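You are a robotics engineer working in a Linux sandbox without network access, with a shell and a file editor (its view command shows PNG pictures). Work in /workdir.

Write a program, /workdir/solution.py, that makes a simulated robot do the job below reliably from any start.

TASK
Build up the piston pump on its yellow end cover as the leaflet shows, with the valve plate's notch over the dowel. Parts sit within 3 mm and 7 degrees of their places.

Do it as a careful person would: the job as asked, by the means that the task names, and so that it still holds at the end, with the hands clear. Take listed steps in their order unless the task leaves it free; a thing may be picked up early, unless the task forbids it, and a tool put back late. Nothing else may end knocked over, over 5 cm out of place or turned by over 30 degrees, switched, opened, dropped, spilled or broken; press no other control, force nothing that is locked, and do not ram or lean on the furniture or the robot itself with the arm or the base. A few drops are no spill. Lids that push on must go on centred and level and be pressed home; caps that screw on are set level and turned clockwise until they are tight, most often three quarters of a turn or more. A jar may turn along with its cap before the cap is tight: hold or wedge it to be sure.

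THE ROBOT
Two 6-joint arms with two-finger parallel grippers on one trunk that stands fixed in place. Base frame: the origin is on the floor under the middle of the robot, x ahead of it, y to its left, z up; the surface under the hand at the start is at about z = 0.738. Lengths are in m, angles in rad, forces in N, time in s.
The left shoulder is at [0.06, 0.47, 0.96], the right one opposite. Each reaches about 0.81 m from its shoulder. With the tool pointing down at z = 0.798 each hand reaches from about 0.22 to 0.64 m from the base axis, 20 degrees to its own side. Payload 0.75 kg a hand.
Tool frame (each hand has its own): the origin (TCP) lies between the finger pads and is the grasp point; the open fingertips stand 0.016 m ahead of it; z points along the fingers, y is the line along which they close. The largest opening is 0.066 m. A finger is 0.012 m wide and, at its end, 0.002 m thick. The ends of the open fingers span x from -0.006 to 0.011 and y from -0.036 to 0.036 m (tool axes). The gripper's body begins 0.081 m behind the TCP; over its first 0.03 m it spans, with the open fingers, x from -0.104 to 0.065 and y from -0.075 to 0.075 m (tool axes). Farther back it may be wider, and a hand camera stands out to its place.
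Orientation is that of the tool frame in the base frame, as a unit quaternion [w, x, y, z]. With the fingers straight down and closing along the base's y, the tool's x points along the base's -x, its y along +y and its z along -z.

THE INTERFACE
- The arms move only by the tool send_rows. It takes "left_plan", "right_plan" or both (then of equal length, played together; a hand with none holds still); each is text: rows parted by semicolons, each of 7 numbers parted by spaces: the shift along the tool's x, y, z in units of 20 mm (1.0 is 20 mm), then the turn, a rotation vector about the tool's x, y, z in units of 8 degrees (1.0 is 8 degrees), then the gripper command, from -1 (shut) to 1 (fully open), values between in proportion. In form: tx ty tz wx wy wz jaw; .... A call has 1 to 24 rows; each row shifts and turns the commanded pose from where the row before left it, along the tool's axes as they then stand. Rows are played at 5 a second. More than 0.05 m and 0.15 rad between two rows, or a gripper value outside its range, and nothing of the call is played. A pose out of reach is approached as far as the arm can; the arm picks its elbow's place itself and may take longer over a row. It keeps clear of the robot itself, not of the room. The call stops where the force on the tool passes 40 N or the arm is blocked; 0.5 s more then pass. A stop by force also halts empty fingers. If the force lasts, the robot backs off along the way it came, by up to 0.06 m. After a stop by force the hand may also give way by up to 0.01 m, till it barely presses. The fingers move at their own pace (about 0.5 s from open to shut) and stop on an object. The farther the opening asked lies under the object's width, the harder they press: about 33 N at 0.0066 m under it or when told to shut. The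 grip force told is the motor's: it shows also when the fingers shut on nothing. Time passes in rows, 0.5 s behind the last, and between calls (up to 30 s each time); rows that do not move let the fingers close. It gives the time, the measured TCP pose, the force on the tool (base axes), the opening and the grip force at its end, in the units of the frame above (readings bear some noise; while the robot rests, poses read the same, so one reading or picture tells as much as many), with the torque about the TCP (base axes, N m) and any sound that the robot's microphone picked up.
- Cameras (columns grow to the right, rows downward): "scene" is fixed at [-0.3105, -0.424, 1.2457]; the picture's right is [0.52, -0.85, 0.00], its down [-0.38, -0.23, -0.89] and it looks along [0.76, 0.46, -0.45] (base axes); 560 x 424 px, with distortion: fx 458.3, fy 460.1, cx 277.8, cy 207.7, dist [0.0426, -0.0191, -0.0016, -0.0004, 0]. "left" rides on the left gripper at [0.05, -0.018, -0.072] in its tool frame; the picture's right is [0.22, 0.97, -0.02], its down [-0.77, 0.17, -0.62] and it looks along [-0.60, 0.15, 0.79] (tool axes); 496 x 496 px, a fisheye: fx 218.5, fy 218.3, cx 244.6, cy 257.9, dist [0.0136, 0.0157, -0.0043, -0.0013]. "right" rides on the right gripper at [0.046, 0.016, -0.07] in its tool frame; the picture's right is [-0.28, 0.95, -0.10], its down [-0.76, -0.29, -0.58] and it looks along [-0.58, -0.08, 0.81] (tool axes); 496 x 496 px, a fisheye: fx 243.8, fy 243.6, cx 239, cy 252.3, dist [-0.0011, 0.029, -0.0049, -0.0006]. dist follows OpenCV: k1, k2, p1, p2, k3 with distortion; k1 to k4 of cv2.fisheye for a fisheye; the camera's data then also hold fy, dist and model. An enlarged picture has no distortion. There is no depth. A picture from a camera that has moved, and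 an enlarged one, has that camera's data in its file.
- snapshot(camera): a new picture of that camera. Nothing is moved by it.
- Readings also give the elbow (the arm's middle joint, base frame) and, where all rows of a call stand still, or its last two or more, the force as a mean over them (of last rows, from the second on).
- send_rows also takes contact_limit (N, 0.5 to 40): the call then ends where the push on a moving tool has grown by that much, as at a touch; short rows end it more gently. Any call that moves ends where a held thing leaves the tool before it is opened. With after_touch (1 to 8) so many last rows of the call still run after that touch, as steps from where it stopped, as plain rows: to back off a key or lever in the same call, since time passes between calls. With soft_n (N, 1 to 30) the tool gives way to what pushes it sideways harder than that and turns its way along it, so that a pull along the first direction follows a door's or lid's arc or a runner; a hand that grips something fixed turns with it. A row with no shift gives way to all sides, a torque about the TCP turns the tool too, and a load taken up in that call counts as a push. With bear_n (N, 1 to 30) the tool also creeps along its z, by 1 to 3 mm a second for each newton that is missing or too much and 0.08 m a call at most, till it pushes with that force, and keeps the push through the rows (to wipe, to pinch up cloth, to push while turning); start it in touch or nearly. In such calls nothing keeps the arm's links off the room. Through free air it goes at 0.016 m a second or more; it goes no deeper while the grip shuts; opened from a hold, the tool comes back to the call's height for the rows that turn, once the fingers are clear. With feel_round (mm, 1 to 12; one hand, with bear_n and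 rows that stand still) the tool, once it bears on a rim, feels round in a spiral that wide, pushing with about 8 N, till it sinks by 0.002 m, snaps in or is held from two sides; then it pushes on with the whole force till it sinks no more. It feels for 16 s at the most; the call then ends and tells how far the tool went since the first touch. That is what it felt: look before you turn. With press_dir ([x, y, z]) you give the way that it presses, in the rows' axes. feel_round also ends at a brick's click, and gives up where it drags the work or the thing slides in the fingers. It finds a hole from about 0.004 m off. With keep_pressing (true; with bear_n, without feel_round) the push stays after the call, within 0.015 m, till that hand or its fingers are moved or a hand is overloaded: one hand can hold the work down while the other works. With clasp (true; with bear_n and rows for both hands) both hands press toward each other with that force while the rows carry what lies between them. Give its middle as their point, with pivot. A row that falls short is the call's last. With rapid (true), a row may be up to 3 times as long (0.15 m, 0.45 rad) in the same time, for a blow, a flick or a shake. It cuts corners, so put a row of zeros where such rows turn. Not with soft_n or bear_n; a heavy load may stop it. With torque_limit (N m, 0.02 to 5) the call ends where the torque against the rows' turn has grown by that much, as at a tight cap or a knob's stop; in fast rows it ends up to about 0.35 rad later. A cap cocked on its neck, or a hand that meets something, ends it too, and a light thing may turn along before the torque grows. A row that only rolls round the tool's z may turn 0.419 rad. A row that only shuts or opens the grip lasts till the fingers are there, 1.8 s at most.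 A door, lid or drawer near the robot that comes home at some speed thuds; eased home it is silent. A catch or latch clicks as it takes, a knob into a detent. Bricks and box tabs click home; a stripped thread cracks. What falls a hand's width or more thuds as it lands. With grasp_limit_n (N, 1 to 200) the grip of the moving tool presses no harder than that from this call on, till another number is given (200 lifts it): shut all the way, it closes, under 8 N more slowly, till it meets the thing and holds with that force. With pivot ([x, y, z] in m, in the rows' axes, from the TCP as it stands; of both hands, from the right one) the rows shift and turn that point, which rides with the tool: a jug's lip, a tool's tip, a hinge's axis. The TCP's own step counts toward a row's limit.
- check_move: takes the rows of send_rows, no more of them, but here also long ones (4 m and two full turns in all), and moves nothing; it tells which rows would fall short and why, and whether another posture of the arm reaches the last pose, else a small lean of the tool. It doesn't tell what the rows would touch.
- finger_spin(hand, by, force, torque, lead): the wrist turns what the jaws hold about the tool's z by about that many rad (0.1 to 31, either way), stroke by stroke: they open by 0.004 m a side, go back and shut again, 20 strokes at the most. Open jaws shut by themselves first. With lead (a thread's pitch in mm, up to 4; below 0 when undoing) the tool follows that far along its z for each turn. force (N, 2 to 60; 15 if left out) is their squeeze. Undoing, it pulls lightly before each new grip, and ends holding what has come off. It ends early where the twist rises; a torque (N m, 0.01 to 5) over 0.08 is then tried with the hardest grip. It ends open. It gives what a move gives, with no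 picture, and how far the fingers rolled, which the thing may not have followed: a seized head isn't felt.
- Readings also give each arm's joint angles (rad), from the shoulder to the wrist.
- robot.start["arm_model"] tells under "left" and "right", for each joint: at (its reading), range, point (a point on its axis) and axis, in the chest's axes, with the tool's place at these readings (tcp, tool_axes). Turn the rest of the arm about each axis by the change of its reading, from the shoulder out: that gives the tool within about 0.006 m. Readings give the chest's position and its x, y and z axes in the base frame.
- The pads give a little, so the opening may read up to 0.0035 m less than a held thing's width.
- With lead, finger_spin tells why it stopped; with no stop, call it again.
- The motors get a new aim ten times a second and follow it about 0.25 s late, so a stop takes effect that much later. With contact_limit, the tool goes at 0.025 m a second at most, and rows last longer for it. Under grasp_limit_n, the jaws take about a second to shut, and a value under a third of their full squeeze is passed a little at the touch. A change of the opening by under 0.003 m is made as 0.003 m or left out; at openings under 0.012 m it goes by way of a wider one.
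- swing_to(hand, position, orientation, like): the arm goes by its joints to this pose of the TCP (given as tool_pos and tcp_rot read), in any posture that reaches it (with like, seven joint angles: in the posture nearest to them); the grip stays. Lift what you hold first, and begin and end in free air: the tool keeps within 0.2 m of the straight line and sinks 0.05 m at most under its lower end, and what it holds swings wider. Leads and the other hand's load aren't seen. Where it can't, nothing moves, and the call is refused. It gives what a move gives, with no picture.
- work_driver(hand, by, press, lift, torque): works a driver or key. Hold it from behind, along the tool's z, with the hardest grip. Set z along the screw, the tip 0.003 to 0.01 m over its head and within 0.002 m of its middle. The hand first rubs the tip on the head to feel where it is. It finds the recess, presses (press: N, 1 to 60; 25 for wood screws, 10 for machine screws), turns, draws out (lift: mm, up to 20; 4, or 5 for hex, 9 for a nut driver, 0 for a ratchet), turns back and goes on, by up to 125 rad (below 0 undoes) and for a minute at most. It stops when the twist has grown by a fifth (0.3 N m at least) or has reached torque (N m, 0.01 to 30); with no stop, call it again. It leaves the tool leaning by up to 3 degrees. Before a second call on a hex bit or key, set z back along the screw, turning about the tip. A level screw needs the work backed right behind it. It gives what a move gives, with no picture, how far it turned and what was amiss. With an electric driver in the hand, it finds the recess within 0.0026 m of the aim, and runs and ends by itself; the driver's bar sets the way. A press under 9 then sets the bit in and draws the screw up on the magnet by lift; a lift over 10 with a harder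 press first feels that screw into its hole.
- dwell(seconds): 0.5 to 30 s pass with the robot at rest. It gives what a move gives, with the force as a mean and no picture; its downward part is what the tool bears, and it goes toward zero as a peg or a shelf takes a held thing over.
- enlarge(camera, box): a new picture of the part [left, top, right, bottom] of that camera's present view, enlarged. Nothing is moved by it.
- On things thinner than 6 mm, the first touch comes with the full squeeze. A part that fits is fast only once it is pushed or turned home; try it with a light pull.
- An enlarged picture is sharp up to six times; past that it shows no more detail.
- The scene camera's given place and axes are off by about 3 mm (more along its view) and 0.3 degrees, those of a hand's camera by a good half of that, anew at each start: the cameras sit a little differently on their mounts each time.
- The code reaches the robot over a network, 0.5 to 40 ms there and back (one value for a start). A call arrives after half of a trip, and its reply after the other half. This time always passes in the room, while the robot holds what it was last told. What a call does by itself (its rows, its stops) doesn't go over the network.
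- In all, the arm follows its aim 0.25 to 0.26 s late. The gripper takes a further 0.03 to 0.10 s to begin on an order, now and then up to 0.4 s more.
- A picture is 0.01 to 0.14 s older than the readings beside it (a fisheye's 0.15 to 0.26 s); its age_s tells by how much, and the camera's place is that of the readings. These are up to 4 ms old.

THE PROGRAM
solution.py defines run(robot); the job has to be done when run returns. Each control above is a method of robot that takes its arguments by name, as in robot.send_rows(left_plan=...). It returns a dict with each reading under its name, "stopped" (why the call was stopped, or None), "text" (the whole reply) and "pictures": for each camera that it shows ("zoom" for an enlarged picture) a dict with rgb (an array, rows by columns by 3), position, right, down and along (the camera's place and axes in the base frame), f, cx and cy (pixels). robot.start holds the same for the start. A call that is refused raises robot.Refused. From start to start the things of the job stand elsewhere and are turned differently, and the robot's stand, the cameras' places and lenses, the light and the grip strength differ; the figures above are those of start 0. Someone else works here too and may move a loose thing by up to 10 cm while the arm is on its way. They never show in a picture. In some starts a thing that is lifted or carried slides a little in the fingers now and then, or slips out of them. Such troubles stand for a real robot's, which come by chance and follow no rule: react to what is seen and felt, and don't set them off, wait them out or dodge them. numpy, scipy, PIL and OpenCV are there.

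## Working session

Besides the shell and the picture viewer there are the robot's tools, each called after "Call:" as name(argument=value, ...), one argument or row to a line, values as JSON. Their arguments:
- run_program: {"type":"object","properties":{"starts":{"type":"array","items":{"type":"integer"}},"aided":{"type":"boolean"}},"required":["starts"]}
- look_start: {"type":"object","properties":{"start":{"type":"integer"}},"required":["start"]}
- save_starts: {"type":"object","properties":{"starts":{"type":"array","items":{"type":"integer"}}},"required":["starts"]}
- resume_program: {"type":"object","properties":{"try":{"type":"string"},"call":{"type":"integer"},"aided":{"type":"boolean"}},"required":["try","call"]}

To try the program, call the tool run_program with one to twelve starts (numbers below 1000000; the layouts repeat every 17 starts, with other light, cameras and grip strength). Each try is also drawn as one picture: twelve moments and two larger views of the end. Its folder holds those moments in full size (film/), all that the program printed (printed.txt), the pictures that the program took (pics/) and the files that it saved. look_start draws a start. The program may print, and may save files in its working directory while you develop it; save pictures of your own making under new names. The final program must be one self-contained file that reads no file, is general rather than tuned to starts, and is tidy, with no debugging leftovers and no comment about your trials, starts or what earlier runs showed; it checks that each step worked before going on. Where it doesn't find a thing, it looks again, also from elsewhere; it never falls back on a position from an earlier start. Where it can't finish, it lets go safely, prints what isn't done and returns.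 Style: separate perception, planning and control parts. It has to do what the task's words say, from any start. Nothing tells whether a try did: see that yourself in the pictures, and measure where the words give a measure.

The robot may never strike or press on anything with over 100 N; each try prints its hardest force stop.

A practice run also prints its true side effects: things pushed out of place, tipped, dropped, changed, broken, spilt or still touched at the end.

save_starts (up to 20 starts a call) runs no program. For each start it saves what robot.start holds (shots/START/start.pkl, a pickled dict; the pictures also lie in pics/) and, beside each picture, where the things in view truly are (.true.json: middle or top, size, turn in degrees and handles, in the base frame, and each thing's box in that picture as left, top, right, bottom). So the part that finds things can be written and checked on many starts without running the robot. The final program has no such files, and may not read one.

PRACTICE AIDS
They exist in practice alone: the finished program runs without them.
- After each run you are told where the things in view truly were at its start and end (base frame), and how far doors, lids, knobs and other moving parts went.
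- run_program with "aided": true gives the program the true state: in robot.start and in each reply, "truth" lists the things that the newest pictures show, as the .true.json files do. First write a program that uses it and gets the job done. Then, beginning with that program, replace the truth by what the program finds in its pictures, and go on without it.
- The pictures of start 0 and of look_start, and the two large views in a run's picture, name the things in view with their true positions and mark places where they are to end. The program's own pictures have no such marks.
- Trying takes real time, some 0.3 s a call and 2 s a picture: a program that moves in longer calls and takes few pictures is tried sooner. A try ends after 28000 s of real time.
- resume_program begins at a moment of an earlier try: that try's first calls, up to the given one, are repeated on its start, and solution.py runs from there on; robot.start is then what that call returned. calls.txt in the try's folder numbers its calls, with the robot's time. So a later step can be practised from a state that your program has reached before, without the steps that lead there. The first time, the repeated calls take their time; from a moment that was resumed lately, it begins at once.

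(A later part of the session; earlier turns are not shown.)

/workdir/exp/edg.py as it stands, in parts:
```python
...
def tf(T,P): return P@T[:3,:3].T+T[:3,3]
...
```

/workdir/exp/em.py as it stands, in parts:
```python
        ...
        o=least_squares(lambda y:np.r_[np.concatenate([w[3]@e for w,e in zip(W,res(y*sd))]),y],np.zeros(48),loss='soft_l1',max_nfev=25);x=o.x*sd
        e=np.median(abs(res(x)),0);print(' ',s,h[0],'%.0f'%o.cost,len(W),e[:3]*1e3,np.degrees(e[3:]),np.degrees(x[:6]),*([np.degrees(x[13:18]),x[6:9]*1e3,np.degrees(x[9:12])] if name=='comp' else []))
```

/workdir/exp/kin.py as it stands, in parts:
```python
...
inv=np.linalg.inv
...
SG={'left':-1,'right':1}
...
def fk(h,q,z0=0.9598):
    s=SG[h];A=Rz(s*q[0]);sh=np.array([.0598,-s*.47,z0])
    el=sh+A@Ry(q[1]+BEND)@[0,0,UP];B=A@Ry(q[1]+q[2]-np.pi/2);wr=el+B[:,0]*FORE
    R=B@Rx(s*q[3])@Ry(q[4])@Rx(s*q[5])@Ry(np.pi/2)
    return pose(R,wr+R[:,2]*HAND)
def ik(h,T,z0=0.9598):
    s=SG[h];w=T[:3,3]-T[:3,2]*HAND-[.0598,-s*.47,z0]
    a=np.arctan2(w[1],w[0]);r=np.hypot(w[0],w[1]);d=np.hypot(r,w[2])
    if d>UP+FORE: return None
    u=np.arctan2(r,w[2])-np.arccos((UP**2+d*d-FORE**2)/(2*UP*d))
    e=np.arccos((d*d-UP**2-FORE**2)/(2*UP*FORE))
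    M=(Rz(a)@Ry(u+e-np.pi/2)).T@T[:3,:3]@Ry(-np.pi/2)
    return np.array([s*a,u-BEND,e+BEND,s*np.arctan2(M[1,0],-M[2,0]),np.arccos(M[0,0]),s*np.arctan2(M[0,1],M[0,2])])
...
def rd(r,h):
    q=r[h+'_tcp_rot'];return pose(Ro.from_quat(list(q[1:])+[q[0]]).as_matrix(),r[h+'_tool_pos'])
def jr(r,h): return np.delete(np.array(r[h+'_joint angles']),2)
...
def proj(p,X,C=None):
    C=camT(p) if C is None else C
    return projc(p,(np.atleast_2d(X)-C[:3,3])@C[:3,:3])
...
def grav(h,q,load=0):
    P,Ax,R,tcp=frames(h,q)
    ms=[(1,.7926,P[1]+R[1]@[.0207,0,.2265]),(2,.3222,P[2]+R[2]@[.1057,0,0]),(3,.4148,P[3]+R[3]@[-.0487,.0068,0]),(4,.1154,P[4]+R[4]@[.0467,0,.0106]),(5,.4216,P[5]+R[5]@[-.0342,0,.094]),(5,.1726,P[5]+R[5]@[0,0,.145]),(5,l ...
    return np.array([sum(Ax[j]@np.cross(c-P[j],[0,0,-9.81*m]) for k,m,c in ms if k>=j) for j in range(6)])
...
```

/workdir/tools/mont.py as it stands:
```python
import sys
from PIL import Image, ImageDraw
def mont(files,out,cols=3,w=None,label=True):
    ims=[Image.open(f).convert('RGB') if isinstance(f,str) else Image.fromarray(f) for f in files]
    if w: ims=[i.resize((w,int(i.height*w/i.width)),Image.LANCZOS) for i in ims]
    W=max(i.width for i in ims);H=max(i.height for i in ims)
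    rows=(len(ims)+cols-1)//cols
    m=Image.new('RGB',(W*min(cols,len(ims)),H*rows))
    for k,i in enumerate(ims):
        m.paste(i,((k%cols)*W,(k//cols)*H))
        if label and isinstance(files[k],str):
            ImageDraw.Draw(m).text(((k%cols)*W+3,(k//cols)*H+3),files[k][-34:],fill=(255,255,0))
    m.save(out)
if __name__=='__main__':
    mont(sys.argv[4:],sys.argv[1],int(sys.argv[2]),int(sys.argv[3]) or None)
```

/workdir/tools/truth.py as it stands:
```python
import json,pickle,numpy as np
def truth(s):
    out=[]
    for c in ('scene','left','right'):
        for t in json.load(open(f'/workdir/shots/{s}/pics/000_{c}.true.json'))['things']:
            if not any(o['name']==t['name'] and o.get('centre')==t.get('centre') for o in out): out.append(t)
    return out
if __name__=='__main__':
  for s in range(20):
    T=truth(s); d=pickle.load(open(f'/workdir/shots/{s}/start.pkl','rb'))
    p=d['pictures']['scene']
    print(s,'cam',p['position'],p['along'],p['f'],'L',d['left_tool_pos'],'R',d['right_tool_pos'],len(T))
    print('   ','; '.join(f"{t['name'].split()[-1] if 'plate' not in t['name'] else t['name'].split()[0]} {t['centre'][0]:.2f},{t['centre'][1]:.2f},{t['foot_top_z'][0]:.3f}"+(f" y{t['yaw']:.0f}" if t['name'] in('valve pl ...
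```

View /workdir/v/a.png

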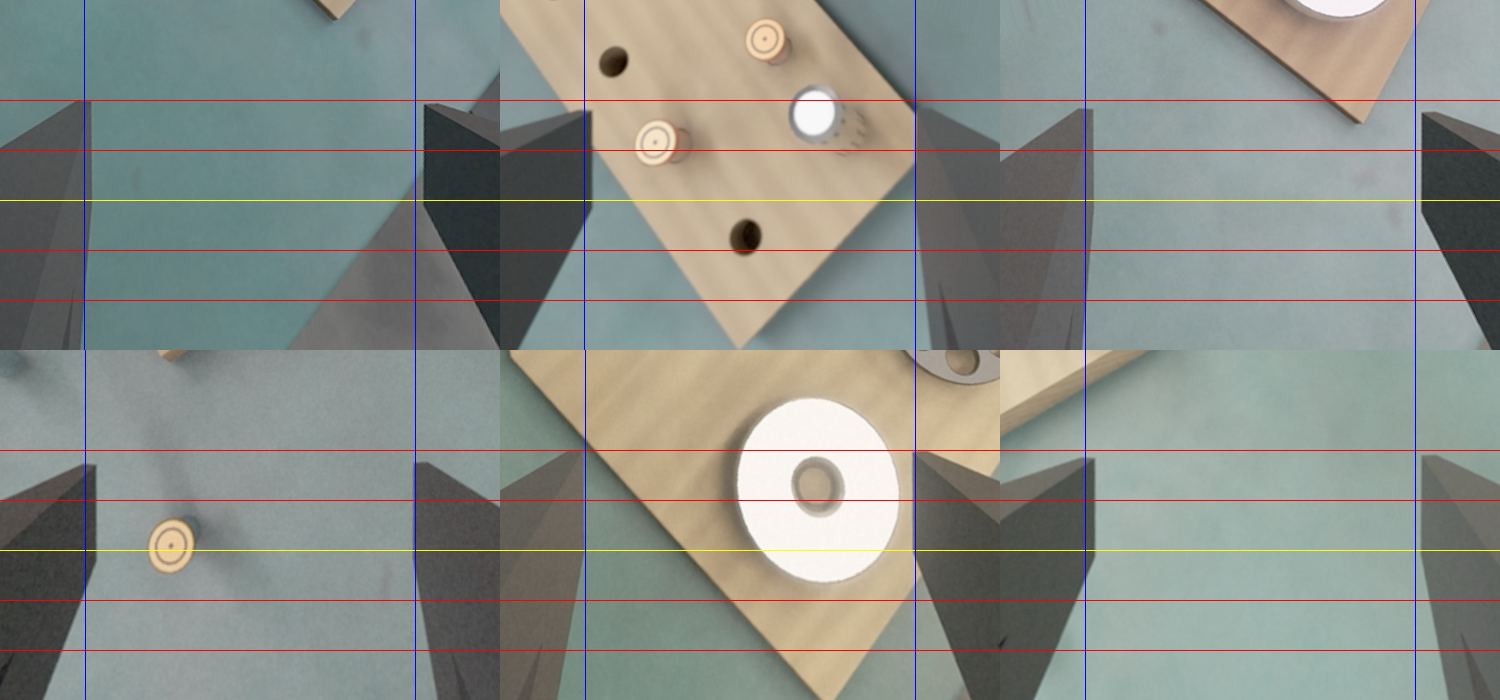

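```bash
cd /workdir && cat > /tmp/a.py <<'E'
import sys; sys.path[:0]=['/workdir/tools','/workdir/exp']
from edg import *
from truth import truth
for s in range(20):
    d=pickle.load(open(f'shots/{s}/start.pkl','rb'));T=truth(s)
    print(s,d['chest position'],[np.abs(ik(h,rd(d,h),d['chest position'][2])-jr(d,h)).max().round(4) for h in SG],[(t['name'],t['centre'],t['size'],t['yaw']) for t in T if 'leaf' in t['name'] or 'block' in t['name'] or 'rack' in t['name']])
print(set(t['name'] for s in range(20) for t in truth(s)))
print(T[0])
E
python3 /tmp/a.py; cd exp; sed -e "s/^for name,on in.*/for name,on in(('comp',[2,6]),):/" -e "s/np.degrees(x\[9:12\])\]/np.degrees(x[9:12]),x[36:39]*1e3,np.degrees(x[39:42])]/" em.py > /tmp/em3.py; PYTHONPATH=. OMP_NUM_THREADS=1 python3 /tmp/em3.py
```

```text
0 [-0.0002, 0.0, 0.9598] [np.float64(0.0025), np.float64(0.0013)] []
1 [0.0, 0.0002, 0.9601] [np.float64(0.0012), np.float64(0.0008)] []
2 [-0.0, -0.0002, 0.9601] [np.float64(0.0043), np.float64(0.0011)] []
3 [-0.0, -0.0, 0.9602] [np.float64(0.0019), np.float64(0.003)] []
4 [-0.0001, 0.0001, 0.9599] [np.float64(0.0014), np.float64(0.0032)] [('piston block', [0.456, -0.271, 0.76], [0.176, 0.096, 0.03], -91.0)]
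5 [0.0002, 0.0001, 0.96] [np.float64(0.0016), np.float64(0.0008)] []
6 [-0.0, 0.0001, 0.9601] [np.float64(0.0016), np.float64(0.0014)] []
7 [0.0, -0.0001, 0.9599] [np.float64(0.001), np.float64(0.0025)] [('piston block', [0.483, -0.329, 0.757], [0.176, 0.096, 0.03], -85.0)]
8 [-0.0001, 0.0001, 0.9601] [np.float64(0.0021), np.float64(0.0038)] []
9 [0.0, -0.0001, 0.96] [np.float64(0.0011), np.float64(0.0021)] [('piston block', [0.365, -0.302, 0.753], [0.176, 0.096, 0.03], -103.0)]
10 [-0.0001, 0.0001, 0.9601] [np.float64(0.0021), np.float64(0.0014)] []
11 [0.0, 0.0001, 0.9599] [np.float64(0.0019), np.float64(0.0019)] [('piston block', [0.377, -0.224, 0.758], [0.176, 0.096, 0.03], -95.0)]
12 [0.0001, 0.0001, 0.96] [np.float64(0.0035), np.float64(0.0018)] []
13 [0.0, 0.0, 0.96] [np.float64(0.002), np.float64(0.0017)] [('piston block', [0.365, -0.222, 0.754], [0.176, 0.096, 0.03], -98.0)]
14 [-0.0001, -0.0001, 0.9601] [np.float64(0.0018), np.float64(0.0018)] []
15 [-0.0001, -0.0, 0.96] [np.float64(0.0024), np.float64(0.001)] []
16 [-0.0001, -0.0001, 0.96] [np.float64(0.0029), np.float64(0.001)] []
17 [0.0003, 0.0001, 0.9602] [np.float64(0.002), np.float64(0.0012)] []
18 [0.0001, 0.0001, 0.96] [np.float64(0.001), np.float64(0.0017)] [('piston block', [0.464, -0.337, 0.749], [0.176, 0.096, 0.03], -91.0)]
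19 [-0.0, -0.0001, 0.96] [np.float64(0.0013), np.float64(0.0021)] [('piston block', [0.478, -0.305, 0.757], [0.176, 0.096, 0.03], -88.0)]
{'pump piston', 'barrel spring', 'cylinder barrel', 'retainer plate', 'drive shaft', 'thrust plate', 'ball guide', 'parts board', 'pump end cover', 'piston block', 'valve plate'}
{'name': 'valve plate', 'centre': [0.36, 0.288, 0.764], 'size': [0.058, 0.058, 0.008], 'yaw': 90.0, 'tilt': 0, 'foot_top_z': [0.76, 0.768], 'box': [247, 339, 280, 373]}Traceback (most recent call last):
  File "/tmp/em3.py", line 1, in <module>
    from edg import *
  File "/workdir/exp/edg.py", line 3, in <module>
    import cv2
ModuleNotFoundError: No module named 'cv2'
```

```bash
cd /workdir/exp; echo $PYTHONPATH; cp /tmp/em3.py em3.py; OMP_NUM_THREADS=1 python3 em3.py; cat e2.py
```

```text
comp
  0 l 173 28 [ 0.63  0.44  0.44] [ 0.12  0.16  0.08] [ 1.01 -0.37  0.17 -3.55 -1.19 -3.11] [ 0.03  0.02  0.13  0.11  0.66] [-1.42 -0.70  1.37] [-0.07  0.08  0.00] [-0.86 -3.13 -2.44] [ 0.01 -0.21  0.01]
  0 r 78 20 [ 0.51  0.48  0.39] [ 0.09  0.05  0.05] [ 0.53 -0.32 -0.47 -1.51  1.44 -0.34] [ 0.01  0.13  0.43 -0.45  0.24] [-0.26  0.36 -1.62] [ 0.27  0.29 -0.00] [-1.82  2.75  1.40] [ 0.11  0.41 -0.04]
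  4 l 323 28 [ 0.60  0.46  0.45] [ 0.11  0.10  0.06] [-0.27  0.45  0.17  0.01  0.13  0.59] [-0.01 -0.01  0.33  0.56  0.18] [ 0.14  0.08 -0.07] [ 0.09  0.13 -0.00] [ 6.22  0.74  0.39] [ 0.04 -0.37 -0.11]
  4 r 37 20 [ 0.35  0.20  0.23] [ 0.06  0.10  0.04] [ 1.10  0.06 -0.81 -3.24 -2.09 -1.67] [ 0.01  0.06  0.34 -0.32  0.10] [ 0.92 -0.05 -3.77] [ 0.13  0.11 -0.00] [-13.41  4.83 -0.00] [ 0.18  0.25 -0.09]
  13 l 220 28 [ 0.32  0.35  0.49] [ 0.20  0.09  0.08] [ 0.38 -0.30  0.34 -1.74 -0.48 -0.21] [ 0.01  0.01 -0.23  0.04  0.31] [-0.81  0.02  0.26] [-0.11 -0.35  0.00] [ 3.28 -0.21 -2.61] [ 0.06 -0.30 -0.08]
  13 r 118 20 [ 0.39  0.60  0.53] [ 0.13  0.13  0.02] [ 0.82 -0.32  0.72 -2.70 -0.56  1.76] [ 0.03 -0.08  1.11  0.35 -0.04] [-1.19 -0.24  0.02] [-0.06  0.07  0.00] [ 1.70  4.22  1.32] [ 0.13 -0.14  0.06]
def run(robot):
    log=[('start',robot.start)]
    try: body(robot,log)
    finally: pickle.dump(log,open('log.pkl','wb'))
def body(robot,log):
    rng=np.random.default_rng(0)
    for h,P,lean in(('left',[.48,-.03,.92],.72),('right',[.42,-.2,.93],.62)):
        a=Arm(robot,h,log);s=SG[h]
        if h=='left': o=Arm(robot,'right',log);o.go(pose(tool(.9,.5),[.42,-.42,1.05]))
        else: a=o
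        az=np.arctan2(P[1]+s*.47,P[0]-.06);q=ik(h,pose(tool(az+s*.3,lean),P))
        def tag(t): log[-1]+=(t,)
        a.goq(q);tag('loop')
        for i in range(4): log.append(('move',h,a.cmd,robot.dwell(seconds=.5),'dwell'))
        for i in range(5): a.play([],1);tag('zero')
        for i in range(14): a.play([pose(np.eye(3),[0,0,-.001])@a.cmd]);tag('down')
        for i in range(4): a.play([],1);tag('zero')
        for mode in range(3):
            for i in range(8):
                c=q+rng.normal(size=6)*.008;d=np.array([6,14,8,4,4,4])*1e-3
                a.goq(c,0)
                am=np.linspace(1.5,.5,12 if mode<2 else 22)*(-1)**np.arange(12 if mode<2 else 22)
                if mode==1: am=np.repeat(am[:11],2)
                a.play([fk(h,c+k*d) for k in am]+[fk(h,c)]);tag('dith%d'%mode)
        a.go(pose(tool(s*.9,.5),[.42,-s*.42,1.05]))
```

```bash
mkdir -p /workdir/src && cd /workdir/src && cat > 10_geometry.py <<'E'
"""Build up the rotating group of an axial piston pump on its end cover.

The parts go on in the leaflet's order: valve plate, drive shaft, cylinder barrel, spring, ball
guide, retainer plate, seven pistons, thrust plate.

Geometry     rigid motions, the arms' kinematics and the shapes of the hand and the parts.
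Perception   finds parts by fitting their edges in the hand cameras' pictures, and learns from
             the same fits how far the hands truly lie from their readings.
Planning     chooses hands, grips and paths that are within reach and clear of everything.
Control      drives the soft arms along those paths and closes the loop on their readings.
Job          looks, picks, fits and checks, one part after the other.
"""
import itertools
from dataclasses import dataclass

import cv2
import numpy as np

# ------------------------------------------------------------------------------------------------
# Geometry
# ------------------------------------------------------------------------------------------------

MM = 1e-3
DEG = np.pi / 180
TURN = 2 * np.pi
UP = np.array([0.0, 0.0, 1.0])
SIDE = {"left": -1, "right": 1}
OTHER = {"left": "right", "right": "left"}
norm = np.linalg.norm


def rot_x(angle):
    c, s = np.cos(angle), np.sin(angle)
    return np.array([[1, 0, 0], [0, c, -s], [0, s, c]])


def rot_y(angle):
    c, s = np.cos(angle), np.sin(angle)
    return np.array([[c, 0, s], [0, 1, 0], [-s, 0, c]])


def rot_z(angle):
    c, s = np.cos(angle), np.sin(angle)
    return np.array([[c, -s, 0], [s, c, 0], [0, 0, 1]])


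def wrap(angle, period=TURN):
    return (angle + period / 2) % period - period / 2


def skew(v):
    return np.array([[0, -v[2], v[1]], [v[2], 0, -v[0]], [-v[1], v[0], 0]])


def make_pose(rotation, position=(0, 0, 0)):
    pose = np.eye(4)
    pose[:3, :3] = rotation
    pose[:3, 3] = position
    return pose


def upright(position, yaw=0.0):
    return make_pose(rot_z(yaw), position)


def shifted(pose, shift):
    return make_pose(pose[:3, :3], pose[:3, 3] + shift)


def inverse(pose):
    return make_pose(pose[:3, :3].T, -pose[:3, 3] @ pose[:3, :3])


def apply(pose, points):
    return np.asarray(points) @ pose[:3, :3].T + pose[:3, 3]


def to_pose(motion):
    """The pose given by a shift and a rotation vector."""
    return make_pose(cv2.Rodrigues(np.array(motion[3:], float))[0], motion[:3])


def to_motion(pose):
    """The shift and the rotation vector of a pose."""
    r = pose[:3, :3]
    axis = np.array([r[2, 1] - r[1, 2], r[0, 2] - r[2, 0], r[1, 0] - r[0, 1]]) / 2
    sine = norm(axis) + 1e-15
    return np.concatenate([pose[:3, 3], axis * np.arctan2(sine, (np.trace(r) - 1) / 2) / sine])


def adjoint(pose):
    """Carries small motions from the pose's own axes into the outer frame."""
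    matrix = np.zeros((6, 6))
    matrix[:3, :3] = matrix[3:, 3:] = pose[:3, :3]
    matrix[:3, 3:] = skew(pose[:3, 3]) @ pose[:3, :3]
    return matrix


def yaw_of(pose):
    return np.arctan2(pose[1, 0] - pose[0, 1], pose[0, 0] + pose[1, 1])


def tilt_of(pose):
    return np.arctan2(norm(pose[:2, 2]), pose[2, 2])


def level_distance(a, b):
    return norm(a[:2, 3] - b[:2, 3])


def direction(heading):
    return np.array([np.cos(heading), np.sin(heading), 0.0])


def tool_rotation(heading, lean):
    """Fingers down, leaning toward the heading, with the hand's camera on top."""
    return rot_z(heading) @ rot_y(-lean) @ np.diag([1.0, -1.0, -1.0])


def heading_of(tool):
    return np.arctan2(tool[0, 1], -tool[1, 1])


class Chain:
    """Nominal kinematics of one arm."""

    UPPER_ARM = np.hypot(0.3, 0.05955)
    ELBOW_BEND = np.arctan2(0.05955, 0.3)
    FOREARM = 0.3
    HAND = 0.19974
    HAND_MASS = 0.6
    LOWER = np.array([-3.05, -1.8, 0.25, -3.05, -1.83, -3.05])
    UPPER = np.array([3.05, 1.22, 3.1, 3.05, 2.19, 3.05])

    def __init__(self, hand):
        self.side = SIDE[hand]
        self.shoulder = np.array([0.06, -self.side * 0.47, 0.96])

    def _links(self, q):
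        base = rot_z(self.side * q[0])
        elbow = self.shoulder + base @ rot_y(q[1] + self.ELBOW_BEND)[:, 2] * self.UPPER_ARM
        forearm = base @ rot_y(q[1] + q[2] - np.pi / 2) @ rot_x(self.side * q[3])
        wrist = elbow + forearm[:, 0] * self.FOREARM
        hand = forearm @ rot_y(q[4] + np.pi / 2) @ rot_z(self.side * q[5])
        return base, elbow, forearm, wrist, make_pose(hand, wrist + hand[:, 2] * self.HAND)

    def forward(self, q):
        return self._links(q)[-1]

    def screws(self, q):
        """Each joint's motion per radian, as columns in the base frame."""
        base, elbow, forearm, wrist, tool = self._links(q)
        axes = np.array([self.side * UP, base[:, 1], base[:, 1],
                         self.side * forearm[:, 0], forearm[:, 1], self.side * tool[:3, 2]])
        points = np.array([self.shoulder, self.shoulder, elbow, wrist, wrist, wrist])
        return np.vstack([np.cross(points, axes).T, axes.T])

    def weight_torques(self, q, load):
        """Joint torques from the weight of the hand and of its load (kg)."""
        tool = self.forward(q)
        moment = self.HAND_MASS * apply(tool, [-0.025, 0, -0.09]) + load * tool[:3, 3]
        wrench = np.array([0, 0, -(self.HAND_MASS + load), -moment[1], moment[0], 0])
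        return 9.81 * wrench @ self.screws(q)

    def wrist(self, tool):
        """The wrist's bearing, distance and height, seen from the shoulder."""
        x, y, z = tool[:3, 3] - tool[:3, 2] * self.HAND - self.shoulder
        return np.array([np.arctan2(y, x), np.hypot(x, y), z])

    def bearing(self, position):
        return np.arctan2(position[1] - self.shoulder[1], position[0] - self.shoulder[0])

    def solve(self, tool):
        """Joint angles for a tool pose; out of reach, the arm is stretched toward it."""
        bearing, distance, height = self.wrist(tool)
        a, b = self.UPPER_ARM, self.FOREARM
        span = min(max(np.hypot(distance, height), 0.05), a + b - 1e-6)
        shoulder = np.arctan2(distance, height) - np.arccos((a * a + span**2 - b * b) / (2 * a * span))
        elbow = np.arccos((span**2 - a * a - b * b) / (2 * a * b))
        m = (rot_z(bearing) @ rot_y(shoulder + elbow - np.pi / 2)).T @ tool[:3, :3]
        return np.array([self.side * bearing, shoulder - self.ELBOW_BEND, elbow + self.ELBOW_BEND,
                         self.side * np.arctan2(m[1, 2], -m[2, 2]),
                         np.arctan2(np.hypot(m[1, 2], m[2, 2]), m[0, 2]),
                         self.side * np.arctan2(m[0, 1], -m[0, 0])])


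CHAINS = {hand: Chain(hand) for hand in SIDE}

FULL_OPENING = 0.066
FINGER_END = 0.016


def finger_section(back, opening, side):
    """Corners, in the tool frame, of a finger's cross-section that far back from its end."""
    low, high = -0.8 * MM - 0.38 * back, 9.2 * MM + 0.2 * back
    inner, outer = opening / 2 + 0.03 * back, opening / 2 + 1.6 * MM + 0.36 * back
    return np.array([[x, side * y, FINGER_END - back]
                     for x, y in ((low, inner), (high, inner), (high, outer), (low, outer))])
E
cat > 20_parts.py <<'E'


def arc(radius, z=0.0, centre=(0.0, 0.0), start=0.0, end=TURN, polarity=0):
    """Edge samples on a level arc given in mm: position, tangent and polarity.

    The polarity is 1 where the inside is known to be the brighter side, -1 for the outside.
    """
    count = int(np.clip(3 * radius, 24, 90) * (end - start) / TURN)
    angle = start + (np.arange(count) + 0.5) * (end - start) / count
    c, s, one = np.cos(angle), np.sin(angle), np.ones(count)
    return np.column_stack([(centre[0] + radius * c) * MM, (centre[1] + radius * s) * MM,
                            z * MM * one, -s, c, 0 * one, polarity * one])


def line(start, end, count=6):
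    """Edge samples on a straight line given in mm."""
    start, along = np.array(start) * MM, np.subtract(end, start) * MM
    return np.array([[*(start + along * (i + 0.5) / count), *(along / norm(along)), 0]
                     for i in range(count)])


BORES = [19.5 * MM * direction(TURN / 4 + i * TURN / 7) for i in range(7)]
DOWEL = np.array([0.0, -25.0, 3.0]) * MM


def bore_edges(radius):
    return np.vstack([arc(radius, centre=bore / MM) for bore in BORES])


@dataclass(eq=False)
class Kind:
    """A kind of part. Its frame lies in the middle of its top face, with z up."""

    name: str
    radius: float
    height: float
    mass: float
    curves: list          # groups of edge samples, all of which show on the real thing
    symmetry: int         # number of equal turns; 0 for a plain round part
    supports: tuple       # heights over the table at which its foot may stand while it is loose
    grip_depth: float = 0.0   # how far under the top the fingers end

    def __post_init__(self):
        self.edges = np.vstack(self.curves)
        self.groups = np.repeat(np.arange(len(self.curves)), [len(c) for c in self.curves])


ON_PEDESTAL = (18 * MM,)
ON_TABLE_OR_BOARD = (0.0, 9 * MM)

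COVER = Kind("end cover", 70 * MM, 32 * MM, 0.0,
             [arc(40.9), np.vstack([arc(4.15, centre=c, polarity=-1)
                                    for c in itertools.product((-44, 44), repeat=2)])],
             4, (0.0,))
VALVE = Kind("valve plate", 29 * MM, 8 * MM, 0.1,
             [arc(28.6, start=-80 * DEG, end=260 * DEG), arc(13.3),
              np.vstack([arc(r, start=a - 48 * DEG, end=a + 48 * DEG)
                         for r in (16.1, 23) for a in (0, np.pi)]),
              np.vstack([line((-3, -28, 0), (-3, -23.5, 0)), line((3, -28, 0), (3, -23.5, 0)),
                         line((-2.5, -23, 0), (2.5, -23, 0))])],
             1, ON_PEDESTAL, 6.5 * MM)
SHAFT = Kind("drive shaft", 7.5 * MM, 130 * MM, 0.17,
             [arc(5.5), arc(7.5, z=-2)], 0, (4 * MM,), 20 * MM)
BARREL = Kind("cylinder barrel", 29 * MM, 44 * MM, 0.5,
              [arc(28.45), arc(8.9), bore_edges(6.6)], 7, ON_TABLE_OR_BOARD, 20 * MM)
SPRING = Kind("spring", 11 * MM, 12 * MM, 0.01,
              [arc(10.9, z=-1.3), arc(8.4, z=-1.3)], 0, ON_TABLE_OR_BOARD, 9 * MM)
GUIDE = Kind("ball guide", 12 * MM, 16 * MM, 0.02,
             [arc(8.1), arc(9.2), arc(12, z=-8)], 0, ON_TABLE_OR_BOARD, 13.5 * MM)
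RETAINER = Kind("retainer plate", 29 * MM, 5 * MM, 0.05,
                [arc(28.85), arc(10.3), bore_edges(6.25)], 7, ON_PEDESTAL, 7 * MM)
PISTON = Kind("piston", 7.5 * MM, 55 * MM, 0.04,
              [arc(7.05), arc(5.2, polarity=-1), arc(4.37, polarity=1)], 0, (0.0, 4 * MM), 7 * MM)
THRUST = Kind("thrust plate", 29 * MM, 10 * MM, 0.18,
              [arc(28.45), arc(9.5)], 0, ON_PEDESTAL, 9.5 * MM)
E
cd /workdir && cat > /tmp/a.py <<'E'
import sys; sys.path[:0]=['/workdir/tools','/workdir/exp']
import kin
exec(open('src/10_geometry.py').read())
for h in SIDE:
    q=np.array([.5,.3,1.2,.4,.9,2.6]);c=CHAINS[h]
    print(abs(kin.fk(h,q,.96)-c.forward(q)).max(),c.solve(c.forward(q)), c.weight_torques(q,0), kin.grav(h,q))
from edg import samp,proj,tf,rd,mont,pickle
ims=[]
for s in (0,13):
    L=pickle.load(open(f'runs/004_start{s}/log.pkl','rb'))
    for h in SIDE:
      for k in(1,3):
        i=[i for i,e in enumerate(L) if e[0]=='zoom' and e[1]==h and e[-1]=='jaw'][k];e=L[i]
        p=e[2]['pictures']['zoom'] if k==1 else L[i-1][2]['pictures'][h];T=rd(e[3],h);w=e[3][h+'_width']
        im=(255*(p['rgb']/255.)**.6).astype(np.uint8)
        for sd in(1,-1):
            S=np.array([finger_section(b,w,sd) for b in np.linspace(0,.07,15)])
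            for j in range(4): cv2.polylines(im,[(proj(p,tf(T,S[:,j]))*16).astype(np.int32)],False,[(255,0,0),(0,255,0),(0,0,255),(255,255,0)][j],1,cv2.LINE_AA,4)
        ims.append(im)
mont(ims,'v/a.png',4,440)
E
python3 /tmp/a.py
```

```text
0.000200000000000089 [0.5 0.3 1.2 0.4 0.9 2.6] [ 0.      2.9602  2.1035 -0.1573  0.3195 -0.0015] [ 0.      6.5591  3.8194 -0.143   0.3567 -0.0014]
0.000200000000000089 [0.5 0.3 1.2 0.4 0.9 2.6] [ 0.      2.9602  2.1035 -0.1573  0.3195 -0.0015] [ 0.      6.5576  3.8179 -0.1939  0.3567 -0.0014]
```

View /workdir/v/a.png

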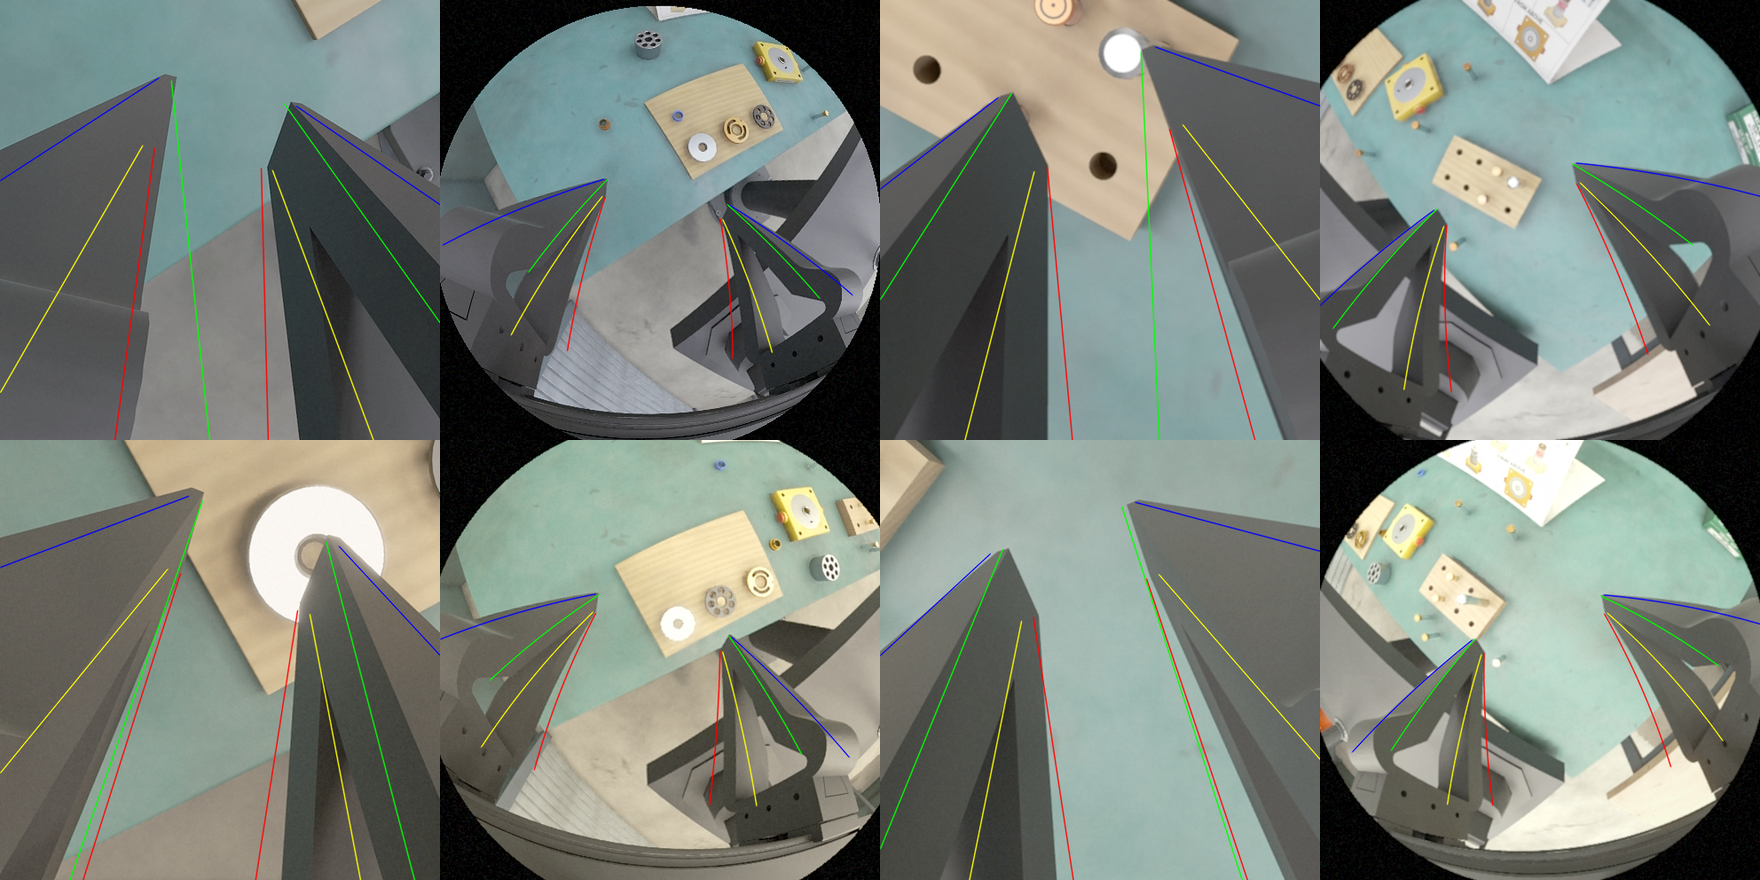

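```bash
cd /workdir/src && sed -i 's/9.2 \* MM + 0.2 \* back/9.2 * MM + 0.22 * back/; s/opening \/ 2 + 0.03 \* back, opening \/ 2 + 1.6 \* MM + 0.36 \* back/opening \/ 2 + 0.08 * back, opening \/ 2 + 1.6 * MM + 0.38 * back/' 10_geometry.py && cat > 30_views.py <<'E'


# ------------------------------------------------------------------------------------------------
# Perception: pictures and edge fitting
# ------------------------------------------------------------------------------------------------

def sample(image, pixels):
    """Bilinear samples of an image at a 2-D array of pixel positions; zero outside."""
    return cv2.remap(image, pixels.astype(np.float32), None, cv2.INTER_LINEAR)


def camera_pose(picture):
    u, _, v = np.linalg.svd(np.array([picture["right"], picture["down"], picture["along"]]).T)
    return make_pose(u @ v, picture["position"])


class Lens:
    """Maps points in a camera's frame to pixels."""

    FIELD = 1.08

    def __init__(self, picture):
        self.focal = np.array([picture["f"], picture.get("fy", picture["f"])])
        self.centre = np.array([picture["cx"], picture["cy"]]) - 0.5
        self.fisheye = picture["dist"] if picture.get("model") == "fisheye" else None
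        self.size = picture["rgb"].shape[0]

    def project(self, points):
        points = np.asarray(points)
        if self.fisheye is None:
            scale = 1 / np.maximum(points[..., 2], MM)
        else:
            radius = np.hypot(points[..., 0], points[..., 1]) + 1e-12
            angle = np.minimum(np.arctan2(radius, points[..., 2]), 1.6)
            scale = angle * np.polyval([*self.fisheye[::-1], 1], angle**2) / radius
        return points[..., :2] * scale[..., None] * self.focal + self.centre


@dataclass
class Stance:
    """How an arm stood when it took a picture."""

    hand: str
    joints: np.ndarray
    load: float


class View:
    """A hand camera's picture, with a mask of the pixels that nothing is known to hide."""

    def __init__(self, picture, stance, mount, opening):
        self.rgb = np.asarray(picture["rgb"], np.uint8)
        self.lens = Lens(picture)
        self.stance = stance
        self.clear = np.zeros(self.rgb.shape[:2], np.uint8)
        self.clear[3:-3, 3:-3] = 1
        if self.lens.fisheye is not None:
            rows, columns = np.indices(self.clear.shape)
            radius = np.hypot(columns - self.lens.centre[0], rows - self.lens.centre[1])
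            self.clear[radius > Lens.FIELD * self.lens.focal[0]] = 0
        for side in (-1, 1):
            sections = [apply(inverse(mount), finger_section(back, opening, side))
                        for back in np.linspace(-0.001, 0.075, 7)]
            for near, far in zip(sections, sections[1:]):
                self.hide(np.vstack([near, far]), margin=0.008)

    def hide(self, points, margin=0.003):
        """Masks a convex body, given by points in the camera's frame, with a margin in rad."""
        hull = cv2.convexHull(np.clip(self.lens.project(points), -2e4, 2e4).astype(np.int32))
        cv2.fillConvexPoly(self.clear, hull, 0)
        cv2.polylines(self.clear, [hull], True, 0, int(2 * margin * self.lens.focal[0]) + 1)

    def hide_cylinder(self, top, radius, height):
        rim = arc(radius / MM)[:, :3]
        self.hide(apply(top, np.vstack([rim, rim - height * UP])))

    def shows(self, points):
        return sample(self.clear, self.lens.project(points)[None])[0] > 0

    def flatten(self, plane, half, step):
        """The picture and its mask, drawn onto a square of the plane (a pose in the camera's frame)."""
        count = int(round(half / step))
        ticks = np.arange(-count, count + 1) * step
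        points = (plane[:3, 3] + ticks[None, :, None] * plane[:3, 0]
                  + ticks[:, None, None] * plane[:3, 1])
        pixels = self.lens.project(points)
        image = self.rgb.astype(np.float32)
        shrink = step * self.lens.focal[0] / norm(plane[:3, 3])
        if shrink > 1.3:
            image = cv2.GaussianBlur(image, (0, 0), 0.4 * shrink)
        return sample(image, pixels), sample(self.clear, pixels)


def gradients(image, blur):
    smooth = cv2.GaussianBlur(image.astype(np.float32), (0, 0), blur)
    return cv2.Scharr(smooth, -1, 1, 0) / 32, cv2.Scharr(smooth, -1, 0, 1) / 32


def edge_field(image, clear):
    """Each pixel's edge direction as a doubled angle, of length one where the edge is distinct."""
    gx, gy = gradients(image, 0.6)
    add = np.ones((1, 3), np.float32)
    xx, yy, xy = (cv2.transform(product, add) for product in (gx * gx, gy * gy, gx * gy))
    weight = clear / (xx + yy + 40)
    return cv2.merge([(xx - yy) * weight, 2 * xy * weight])


def edge_template(kind, yaw, eye, step):
    """The edge field that a part would leave on the plane of its top, seen from the eye."""
    turned = kind.edges[:, :3] @ rot_z(yaw).T
    flat = eye[:2] + (turned[:, :2] - eye[:2]) * (eye[2] / (eye[2] - turned[:, 2:]))
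    angle = 2 * (np.arctan2(kind.edges[:, 4], kind.edges[:, 3]) + yaw) + np.pi
    reach = int(kind.radius / step) + 3
    cells = np.clip(np.round(flat / step).astype(int) + reach, 0, 2 * reach)
    template = np.zeros((2 * reach + 1, 2 * reach + 1, 2), np.float32)
    np.add.at(template, (cells[:, 1], cells[:, 0]), np.column_stack([np.cos(angle), np.sin(angle)]))
    return cv2.GaussianBlur(template, (0, 0), 0.6) / len(angle)


def match_scores(field, kind, yaws, eye, step):
    """For each cell of an edge field, how well the part fits there and at which of the yaws."""
    templates = [edge_template(kind, yaw, eye, step) for yaw in yaws]
    reach = len(templates[0]) // 2
    padded = cv2.copyMakeBorder(field, reach, reach, reach, reach, cv2.BORDER_CONSTANT)
    scores = np.array([cv2.matchTemplate(padded, t, cv2.TM_CCORR) for t in templates])
    return scores.max(0), np.asarray(yaws)[scores.argmax(0)]


def peaks(scores, count, spacing):
    """The best cells (row, column) of a score map, no two nearer than the spacing."""
    scores = scores.copy()
    for _ in range(count):
        row, column = np.unravel_index(scores.argmax(), scores.shape)
        yield row, column
        cv2.circle(scores, (int(column), int(row)), int(spacing), -1, -1)


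def all_yaws(kind, spacing):
    if not kind.symmetry:
        return [0.0]
    period = TURN / kind.symmetry
    return wrap(np.linspace(0, period, int(np.ceil(period / spacing)), endpoint=False), period)


def search(view, kind, guess, reach, yaws):
    """The likeliest pose of a part in the plane of the guess, within that reach of it."""
    step = np.sqrt(kind.radius * MM) / 12
    field = edge_field(*view.flatten(guess, kind.radius + reach, step))
    scores, best_yaw = match_scores(field, kind, yaws, inverse(guess)[:3, 3], step)
    offsets = (np.dstack(np.indices(scores.shape)[::-1]) - len(scores) // 2) * step
    scores[norm(offsets, axis=2) > reach] = -1
    cell = np.unravel_index(scores.argmax(), scores.shape)
    return guess @ upright([*offsets[cell], 0], best_yaw[cell])


@dataclass
class Fit:
    """A part's pose in a camera's frame.

    The edges' misfit after a small motion in the part's own axes is weights @ motion + misfit.
    """

    pose: np.ndarray
    weights: np.ndarray
    misfit: np.ndarray
    quality: float
    stance: Stance

    def residual(self, pose):
        return self.weights @ to_motion(inverse(self.pose) @ pose) + self.misfit

    def blend(self, guess, spread):
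        """The pose that agrees best with the edges and with a guess of that spread."""
        rows = np.vstack([self.weights, np.diag(1 / np.asarray(spread))])
        wanted = np.concatenate([-self.residual(guess), np.zeros(6)])
        return guess @ to_pose(np.linalg.lstsq(rows, wanted, rcond=None)[0])


def spread_of(level, height, tilt, yaw):
    return np.array([level, level, height, tilt, tilt, yaw])


def project_edges(lens, edges, pose):
    """Pixels and normals of edge samples, and their shift along these per motion of the part."""
    points, tangents = apply(pose, edges[:, :3]), edges[:, 3:6] @ pose[:3, :3].T
    flat = points[:, :2] / points[:, 2:]
    along = (tangents[:, :2] - flat * tangents[:, 2:]) * lens.focal
    normals = along[:, ::-1] * [1, -1] / norm(along, axis=1, keepdims=True)
    scaled = normals * lens.focal
    slope = (np.column_stack([scaled, -(scaled * flat).sum(1)]) / points[:, 2:]) @ pose[:3, :3]
    return lens.project(points), normals, np.hstack([slope, np.cross(edges[:, :3], slope)])


def find_edges(slopes, pixels, normals, polarity, reach):
    """For each sample, the distance to the best edge along its normal, and whether there is one."""
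    steps = np.arange(-np.ceil(reach) - 1, np.ceil(reach) + 1.1, 0.5)
    probes = pixels[:, None] + steps[None, :, None] * normals[:, None]
    gx, gy = (sample(slope, probes) for slope in slopes)
    across = gx * normals[:, None, :1] + gy * normals[:, None, 1:]
    strength = norm(across, axis=2)
    usable = ((strength**2 > 0.8 * (gx**2 + gy**2).sum(2)) & (strength > 2.5)
              & (across.sum(2) * polarity[:, None] >= 0) & (abs(steps) <= reach))
    crest = (strength >= np.roll(strength, 1, 1)) & (strength > np.roll(strength, -1, 1))
    score = usable * crest * np.sqrt(strength) * np.exp(-0.7 * (steps / reach)**2)
    best, rows = np.clip(score.argmax(1), 2, len(steps) - 3), np.arange(len(pixels))
    before, at, after = (strength[rows, best + i] for i in (-2, 0, 2))
    fine = np.clip(0.5 * (before - after) / np.minimum(before - 2 * at + after, -1e-3), -0.7, 0.7)
    return steps[best] + fine, score.max(1) > 0


def fit_edges(view, kind, guess, spread):
    """Refines a part's pose in an enlarged picture; None if too little of it shows."""
    slopes = gradients(view.rgb, 0.8)
    pixel = norm(guess[:3, 3]) / view.lens.focal[0]
    tolerance = max(1.0, 0.16 * MM / pixel)
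    widest = np.sqrt(kind.radius * MM) / 4 / pixel
    pose = guess
    for reach in np.maximum(widest * np.array([1, 0.7, 0.45, 0.3, 0.2]), 2 * tolerance):
        shown = view.shows(apply(pose, kind.edges[:, :3]))
        if shown.mean() < 0.25:
            return None
        edges = kind.edges[shown]
        pixels, normals, jacobian = project_edges(view.lens, edges, pose)
        offset, found = find_edges(slopes, pixels, normals, edges[:, 6], reach)
        motion, drift = np.zeros(6), to_motion(inverse(guess) @ pose)
        for _ in range(4):
            weight = found / (1 + (4 * (offset - jacobian @ motion) / reach)**2) / tolerance**2
            information = (jacobian.T * weight) @ jacobian
            motion = np.linalg.solve(information + np.diag(spread**-2.0),
                                     jacobian.T @ (weight * offset) - drift / spread**2)
        pose = pose @ to_pose(motion)
    rest = offset - jacobian @ motion
    good = found & (abs(rest) < tolerance)
    shares = [good[kind.groups[shown] == group].mean() for group in range(len(kind.curves))
              if (kind.groups[shown] == group).sum() >= 6]
    values, axes = np.linalg.eigh(information + 1e-6 * np.eye(6))
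    weights = (axes * np.sqrt(values)).T
    misfit = -np.linalg.solve(weights.T, jacobian.T @ (weight * rest))
    # An edge seen a little too wide or narrow all round reads as a change of distance.
    blur = weights[:, :3] @ inverse(pose)[:3, 3] * (0.03 * MM + 0.15 * pixel) / kind.radius
    soften = np.linalg.inv(np.linalg.cholesky(np.eye(6) + np.outer(blur, blur)))
    quality = (good.mean() + min(shares, default=0)) / 2 * min(1.0, 0.6 + shown.mean())
    return Fit(pose, soften @ weights, soften @ misfit, quality, view.stance)


def dowel_scores(view, cover):
    """How sharply something stands out at each of the four places where the dowel may be."""
    scores = np.full(4, np.nan)
    for quarter in range(4):
        plane = cover @ upright(rot_z(quarter * TURN / 4) @ DOWEL)
        image, clear = view.flatten(plane, 5 * MM, 0.4 * MM)
        if clear.all():
            grey = np.log(image.mean(2) + 30)
            detail = cv2.GaussianBlur(grey, (0, 0), 0.8) - cv2.GaussianBlur(grey, (0, 0), 2.0)
            scores[quarter] = abs(detail[6:-6, 6:-6]).mean()
    return scores
E
cat > 35_calibration.py <<'E'


# ------------------------------------------------------------------------------------------------
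# Perception: where the hands truly are
# ------------------------------------------------------------------------------------------------

@dataclass(eq=False)
class Landmark:
    """An upright part for as long as it stands in one place."""

    state: np.ndarray   # x, y, z, yaw
    levels: tuple       # heights over the table at which its top may be

    @property
    def pose(self):
        return upright(self.state[:3], self.state[3])


class Calibration:
    """Adjusts the arms' errors, the table's height and the landmarks to all sightings at once."""

    OFFSET, YIELD, MOUNT, BASE = (slice(6 * i, 6 * i + 6) for i in range(4))
    ARM_SPREAD = np.concatenate([np.array([1.2, 0.7, 0.7, 2.5, 2.5, 2.5]) * DEG,
                                 np.array([0.01, 0.1, 0.15, 0.6, 0.6, 0.6]) * DEG,
                                 [0.9 * MM] * 3, [0.2 * DEG] * 3, [3 * MM] * 3, [0.3 * DEG] * 3])
    CAMERA_NOISE = np.array([0.5 * MM] * 3 + [0.14 * DEG] * 3)
    USUAL_TABLE = 0.738
    ARMS = {"left": slice(0, 24), "right": slice(24, 48)}
    TABLE = 48

    def __init__(self, mounts):
        self.nominal_mounts = mounts
        self.errors = {hand: np.zeros(24) for hand in SIDE}
        self.table = self.USUAL_TABLE
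        self.landmarks = []
        self.sightings = []

    def base(self, hand):
        shoulder = upright(CHAINS[hand].shoulder)
        return shoulder @ to_pose(self.errors[hand][self.BASE]) @ inverse(shoulder)

    def mount(self, hand):
        return self.nominal_mounts[hand] @ to_pose(self.errors[hand][self.MOUNT])

    def _joint_errors(self, hand, joints, load):
        errors = self.errors[hand]
        return errors[self.OFFSET] + errors[self.YIELD] * CHAINS[hand].weight_torques(joints, load)

    def tool(self, stance):
        """The tool's true pose."""
        joints = stance.joints + self._joint_errors(stance.hand, stance.joints, stance.load)
        return self.base(stance.hand) @ CHAINS[stance.hand].forward(joints)

    def camera(self, stance):
        return self.tool(stance) @ self.mount(stance.hand)

    def joints(self, hand, tool, load=0.0):
        """The joint readings at which the tool truly has that pose."""
        joints = CHAINS[hand].solve(inverse(self.base(hand)) @ tool)
        return joints - self._joint_errors(hand, joints, load)

    def add(self, fit, landmark):
        if landmark not in self.landmarks:
            self.landmarks.append(landmark)
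        noise = fit.weights @ adjoint(inverse(fit.pose)) * self.CAMERA_NOISE
        soften = np.linalg.inv(np.linalg.cholesky(np.eye(6) + noise @ noise.T))
        self.sightings.append((fit, soften, landmark))
        for _ in range(8):
            if self._improve() < 1e-3:
                break

    def _camera_jacobian(self, stance, camera):
        chain = CHAINS[stance.hand]
        screws = chain.screws(stance.joints + self.errors[stance.hand][self.OFFSET])
        return np.hstack([screws, screws * chain.weight_torques(stance.joints, stance.load),
                          adjoint(camera), adjoint(upright(chain.shoulder))])

    def _improve(self):
        """One robust Gauss-Newton step; returns its size."""
        places = {mark: self.TABLE + 1 + 4 * i + np.arange(4) for i, mark in enumerate(self.landmarks)}
        spread = np.concatenate([self.ARM_SPREAD, self.ARM_SPREAD, [0.012],
                                 *[[0.05, 0.05, 0.02, 0.1]] * len(places)])
        normal = np.diag(spread**-2.0)
        gradient = normal @ np.concatenate([self.errors["left"], self.errors["right"],
                                            [self.table - self.USUAL_TABLE], np.zeros(4 * len(places))])

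        def include(columns, jacobian, residual):
            weight = 1 / (1 + residual @ residual / 12)
            normal[np.ix_(columns, columns)] += weight * jacobian.T @ jacobian
            gradient[columns] += weight * jacobian.T @ residual

        for mark, columns in places.items():
            gap = min((mark.state[2] - self.table - level for level in mark.levels), key=abs)
            include([self.TABLE, columns[2]], np.array([[-1, 1]]) / (0.4 * MM), np.array([gap]) / (0.4 * MM))
        cameras = {}
        for fit, soften, mark in self.sightings:
            key = fit.stance.joints.tobytes()
            if key not in cameras:
                camera = self.camera(fit.stance)
                cameras[key] = inverse(camera), self._camera_jacobian(fit.stance, camera)
            to_camera, camera_jacobian = cameras[key]
            pose = mark.pose
            own = np.zeros((6, 4))
            own[:3, :3], own[5, 3] = pose[:3, :3].T, 1
            jacobian = np.hstack([-adjoint(inverse(pose)) @ camera_jacobian, own])
            include(np.r_[self.ARMS[fit.stance.hand], places[mark]], soften @ fit.weights @ jacobian,
                    soften @ fit.residual(to_camera @ pose))
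        step = -np.linalg.solve(normal, gradient)
        for hand, columns in self.ARMS.items():
            self.errors[hand] += step[columns]
        self.table += step[self.TABLE]
        for mark, columns in places.items():
            mark.state += step[columns]
        return abs(step[:self.TABLE]).max()
E
```

```text
(no output)
```

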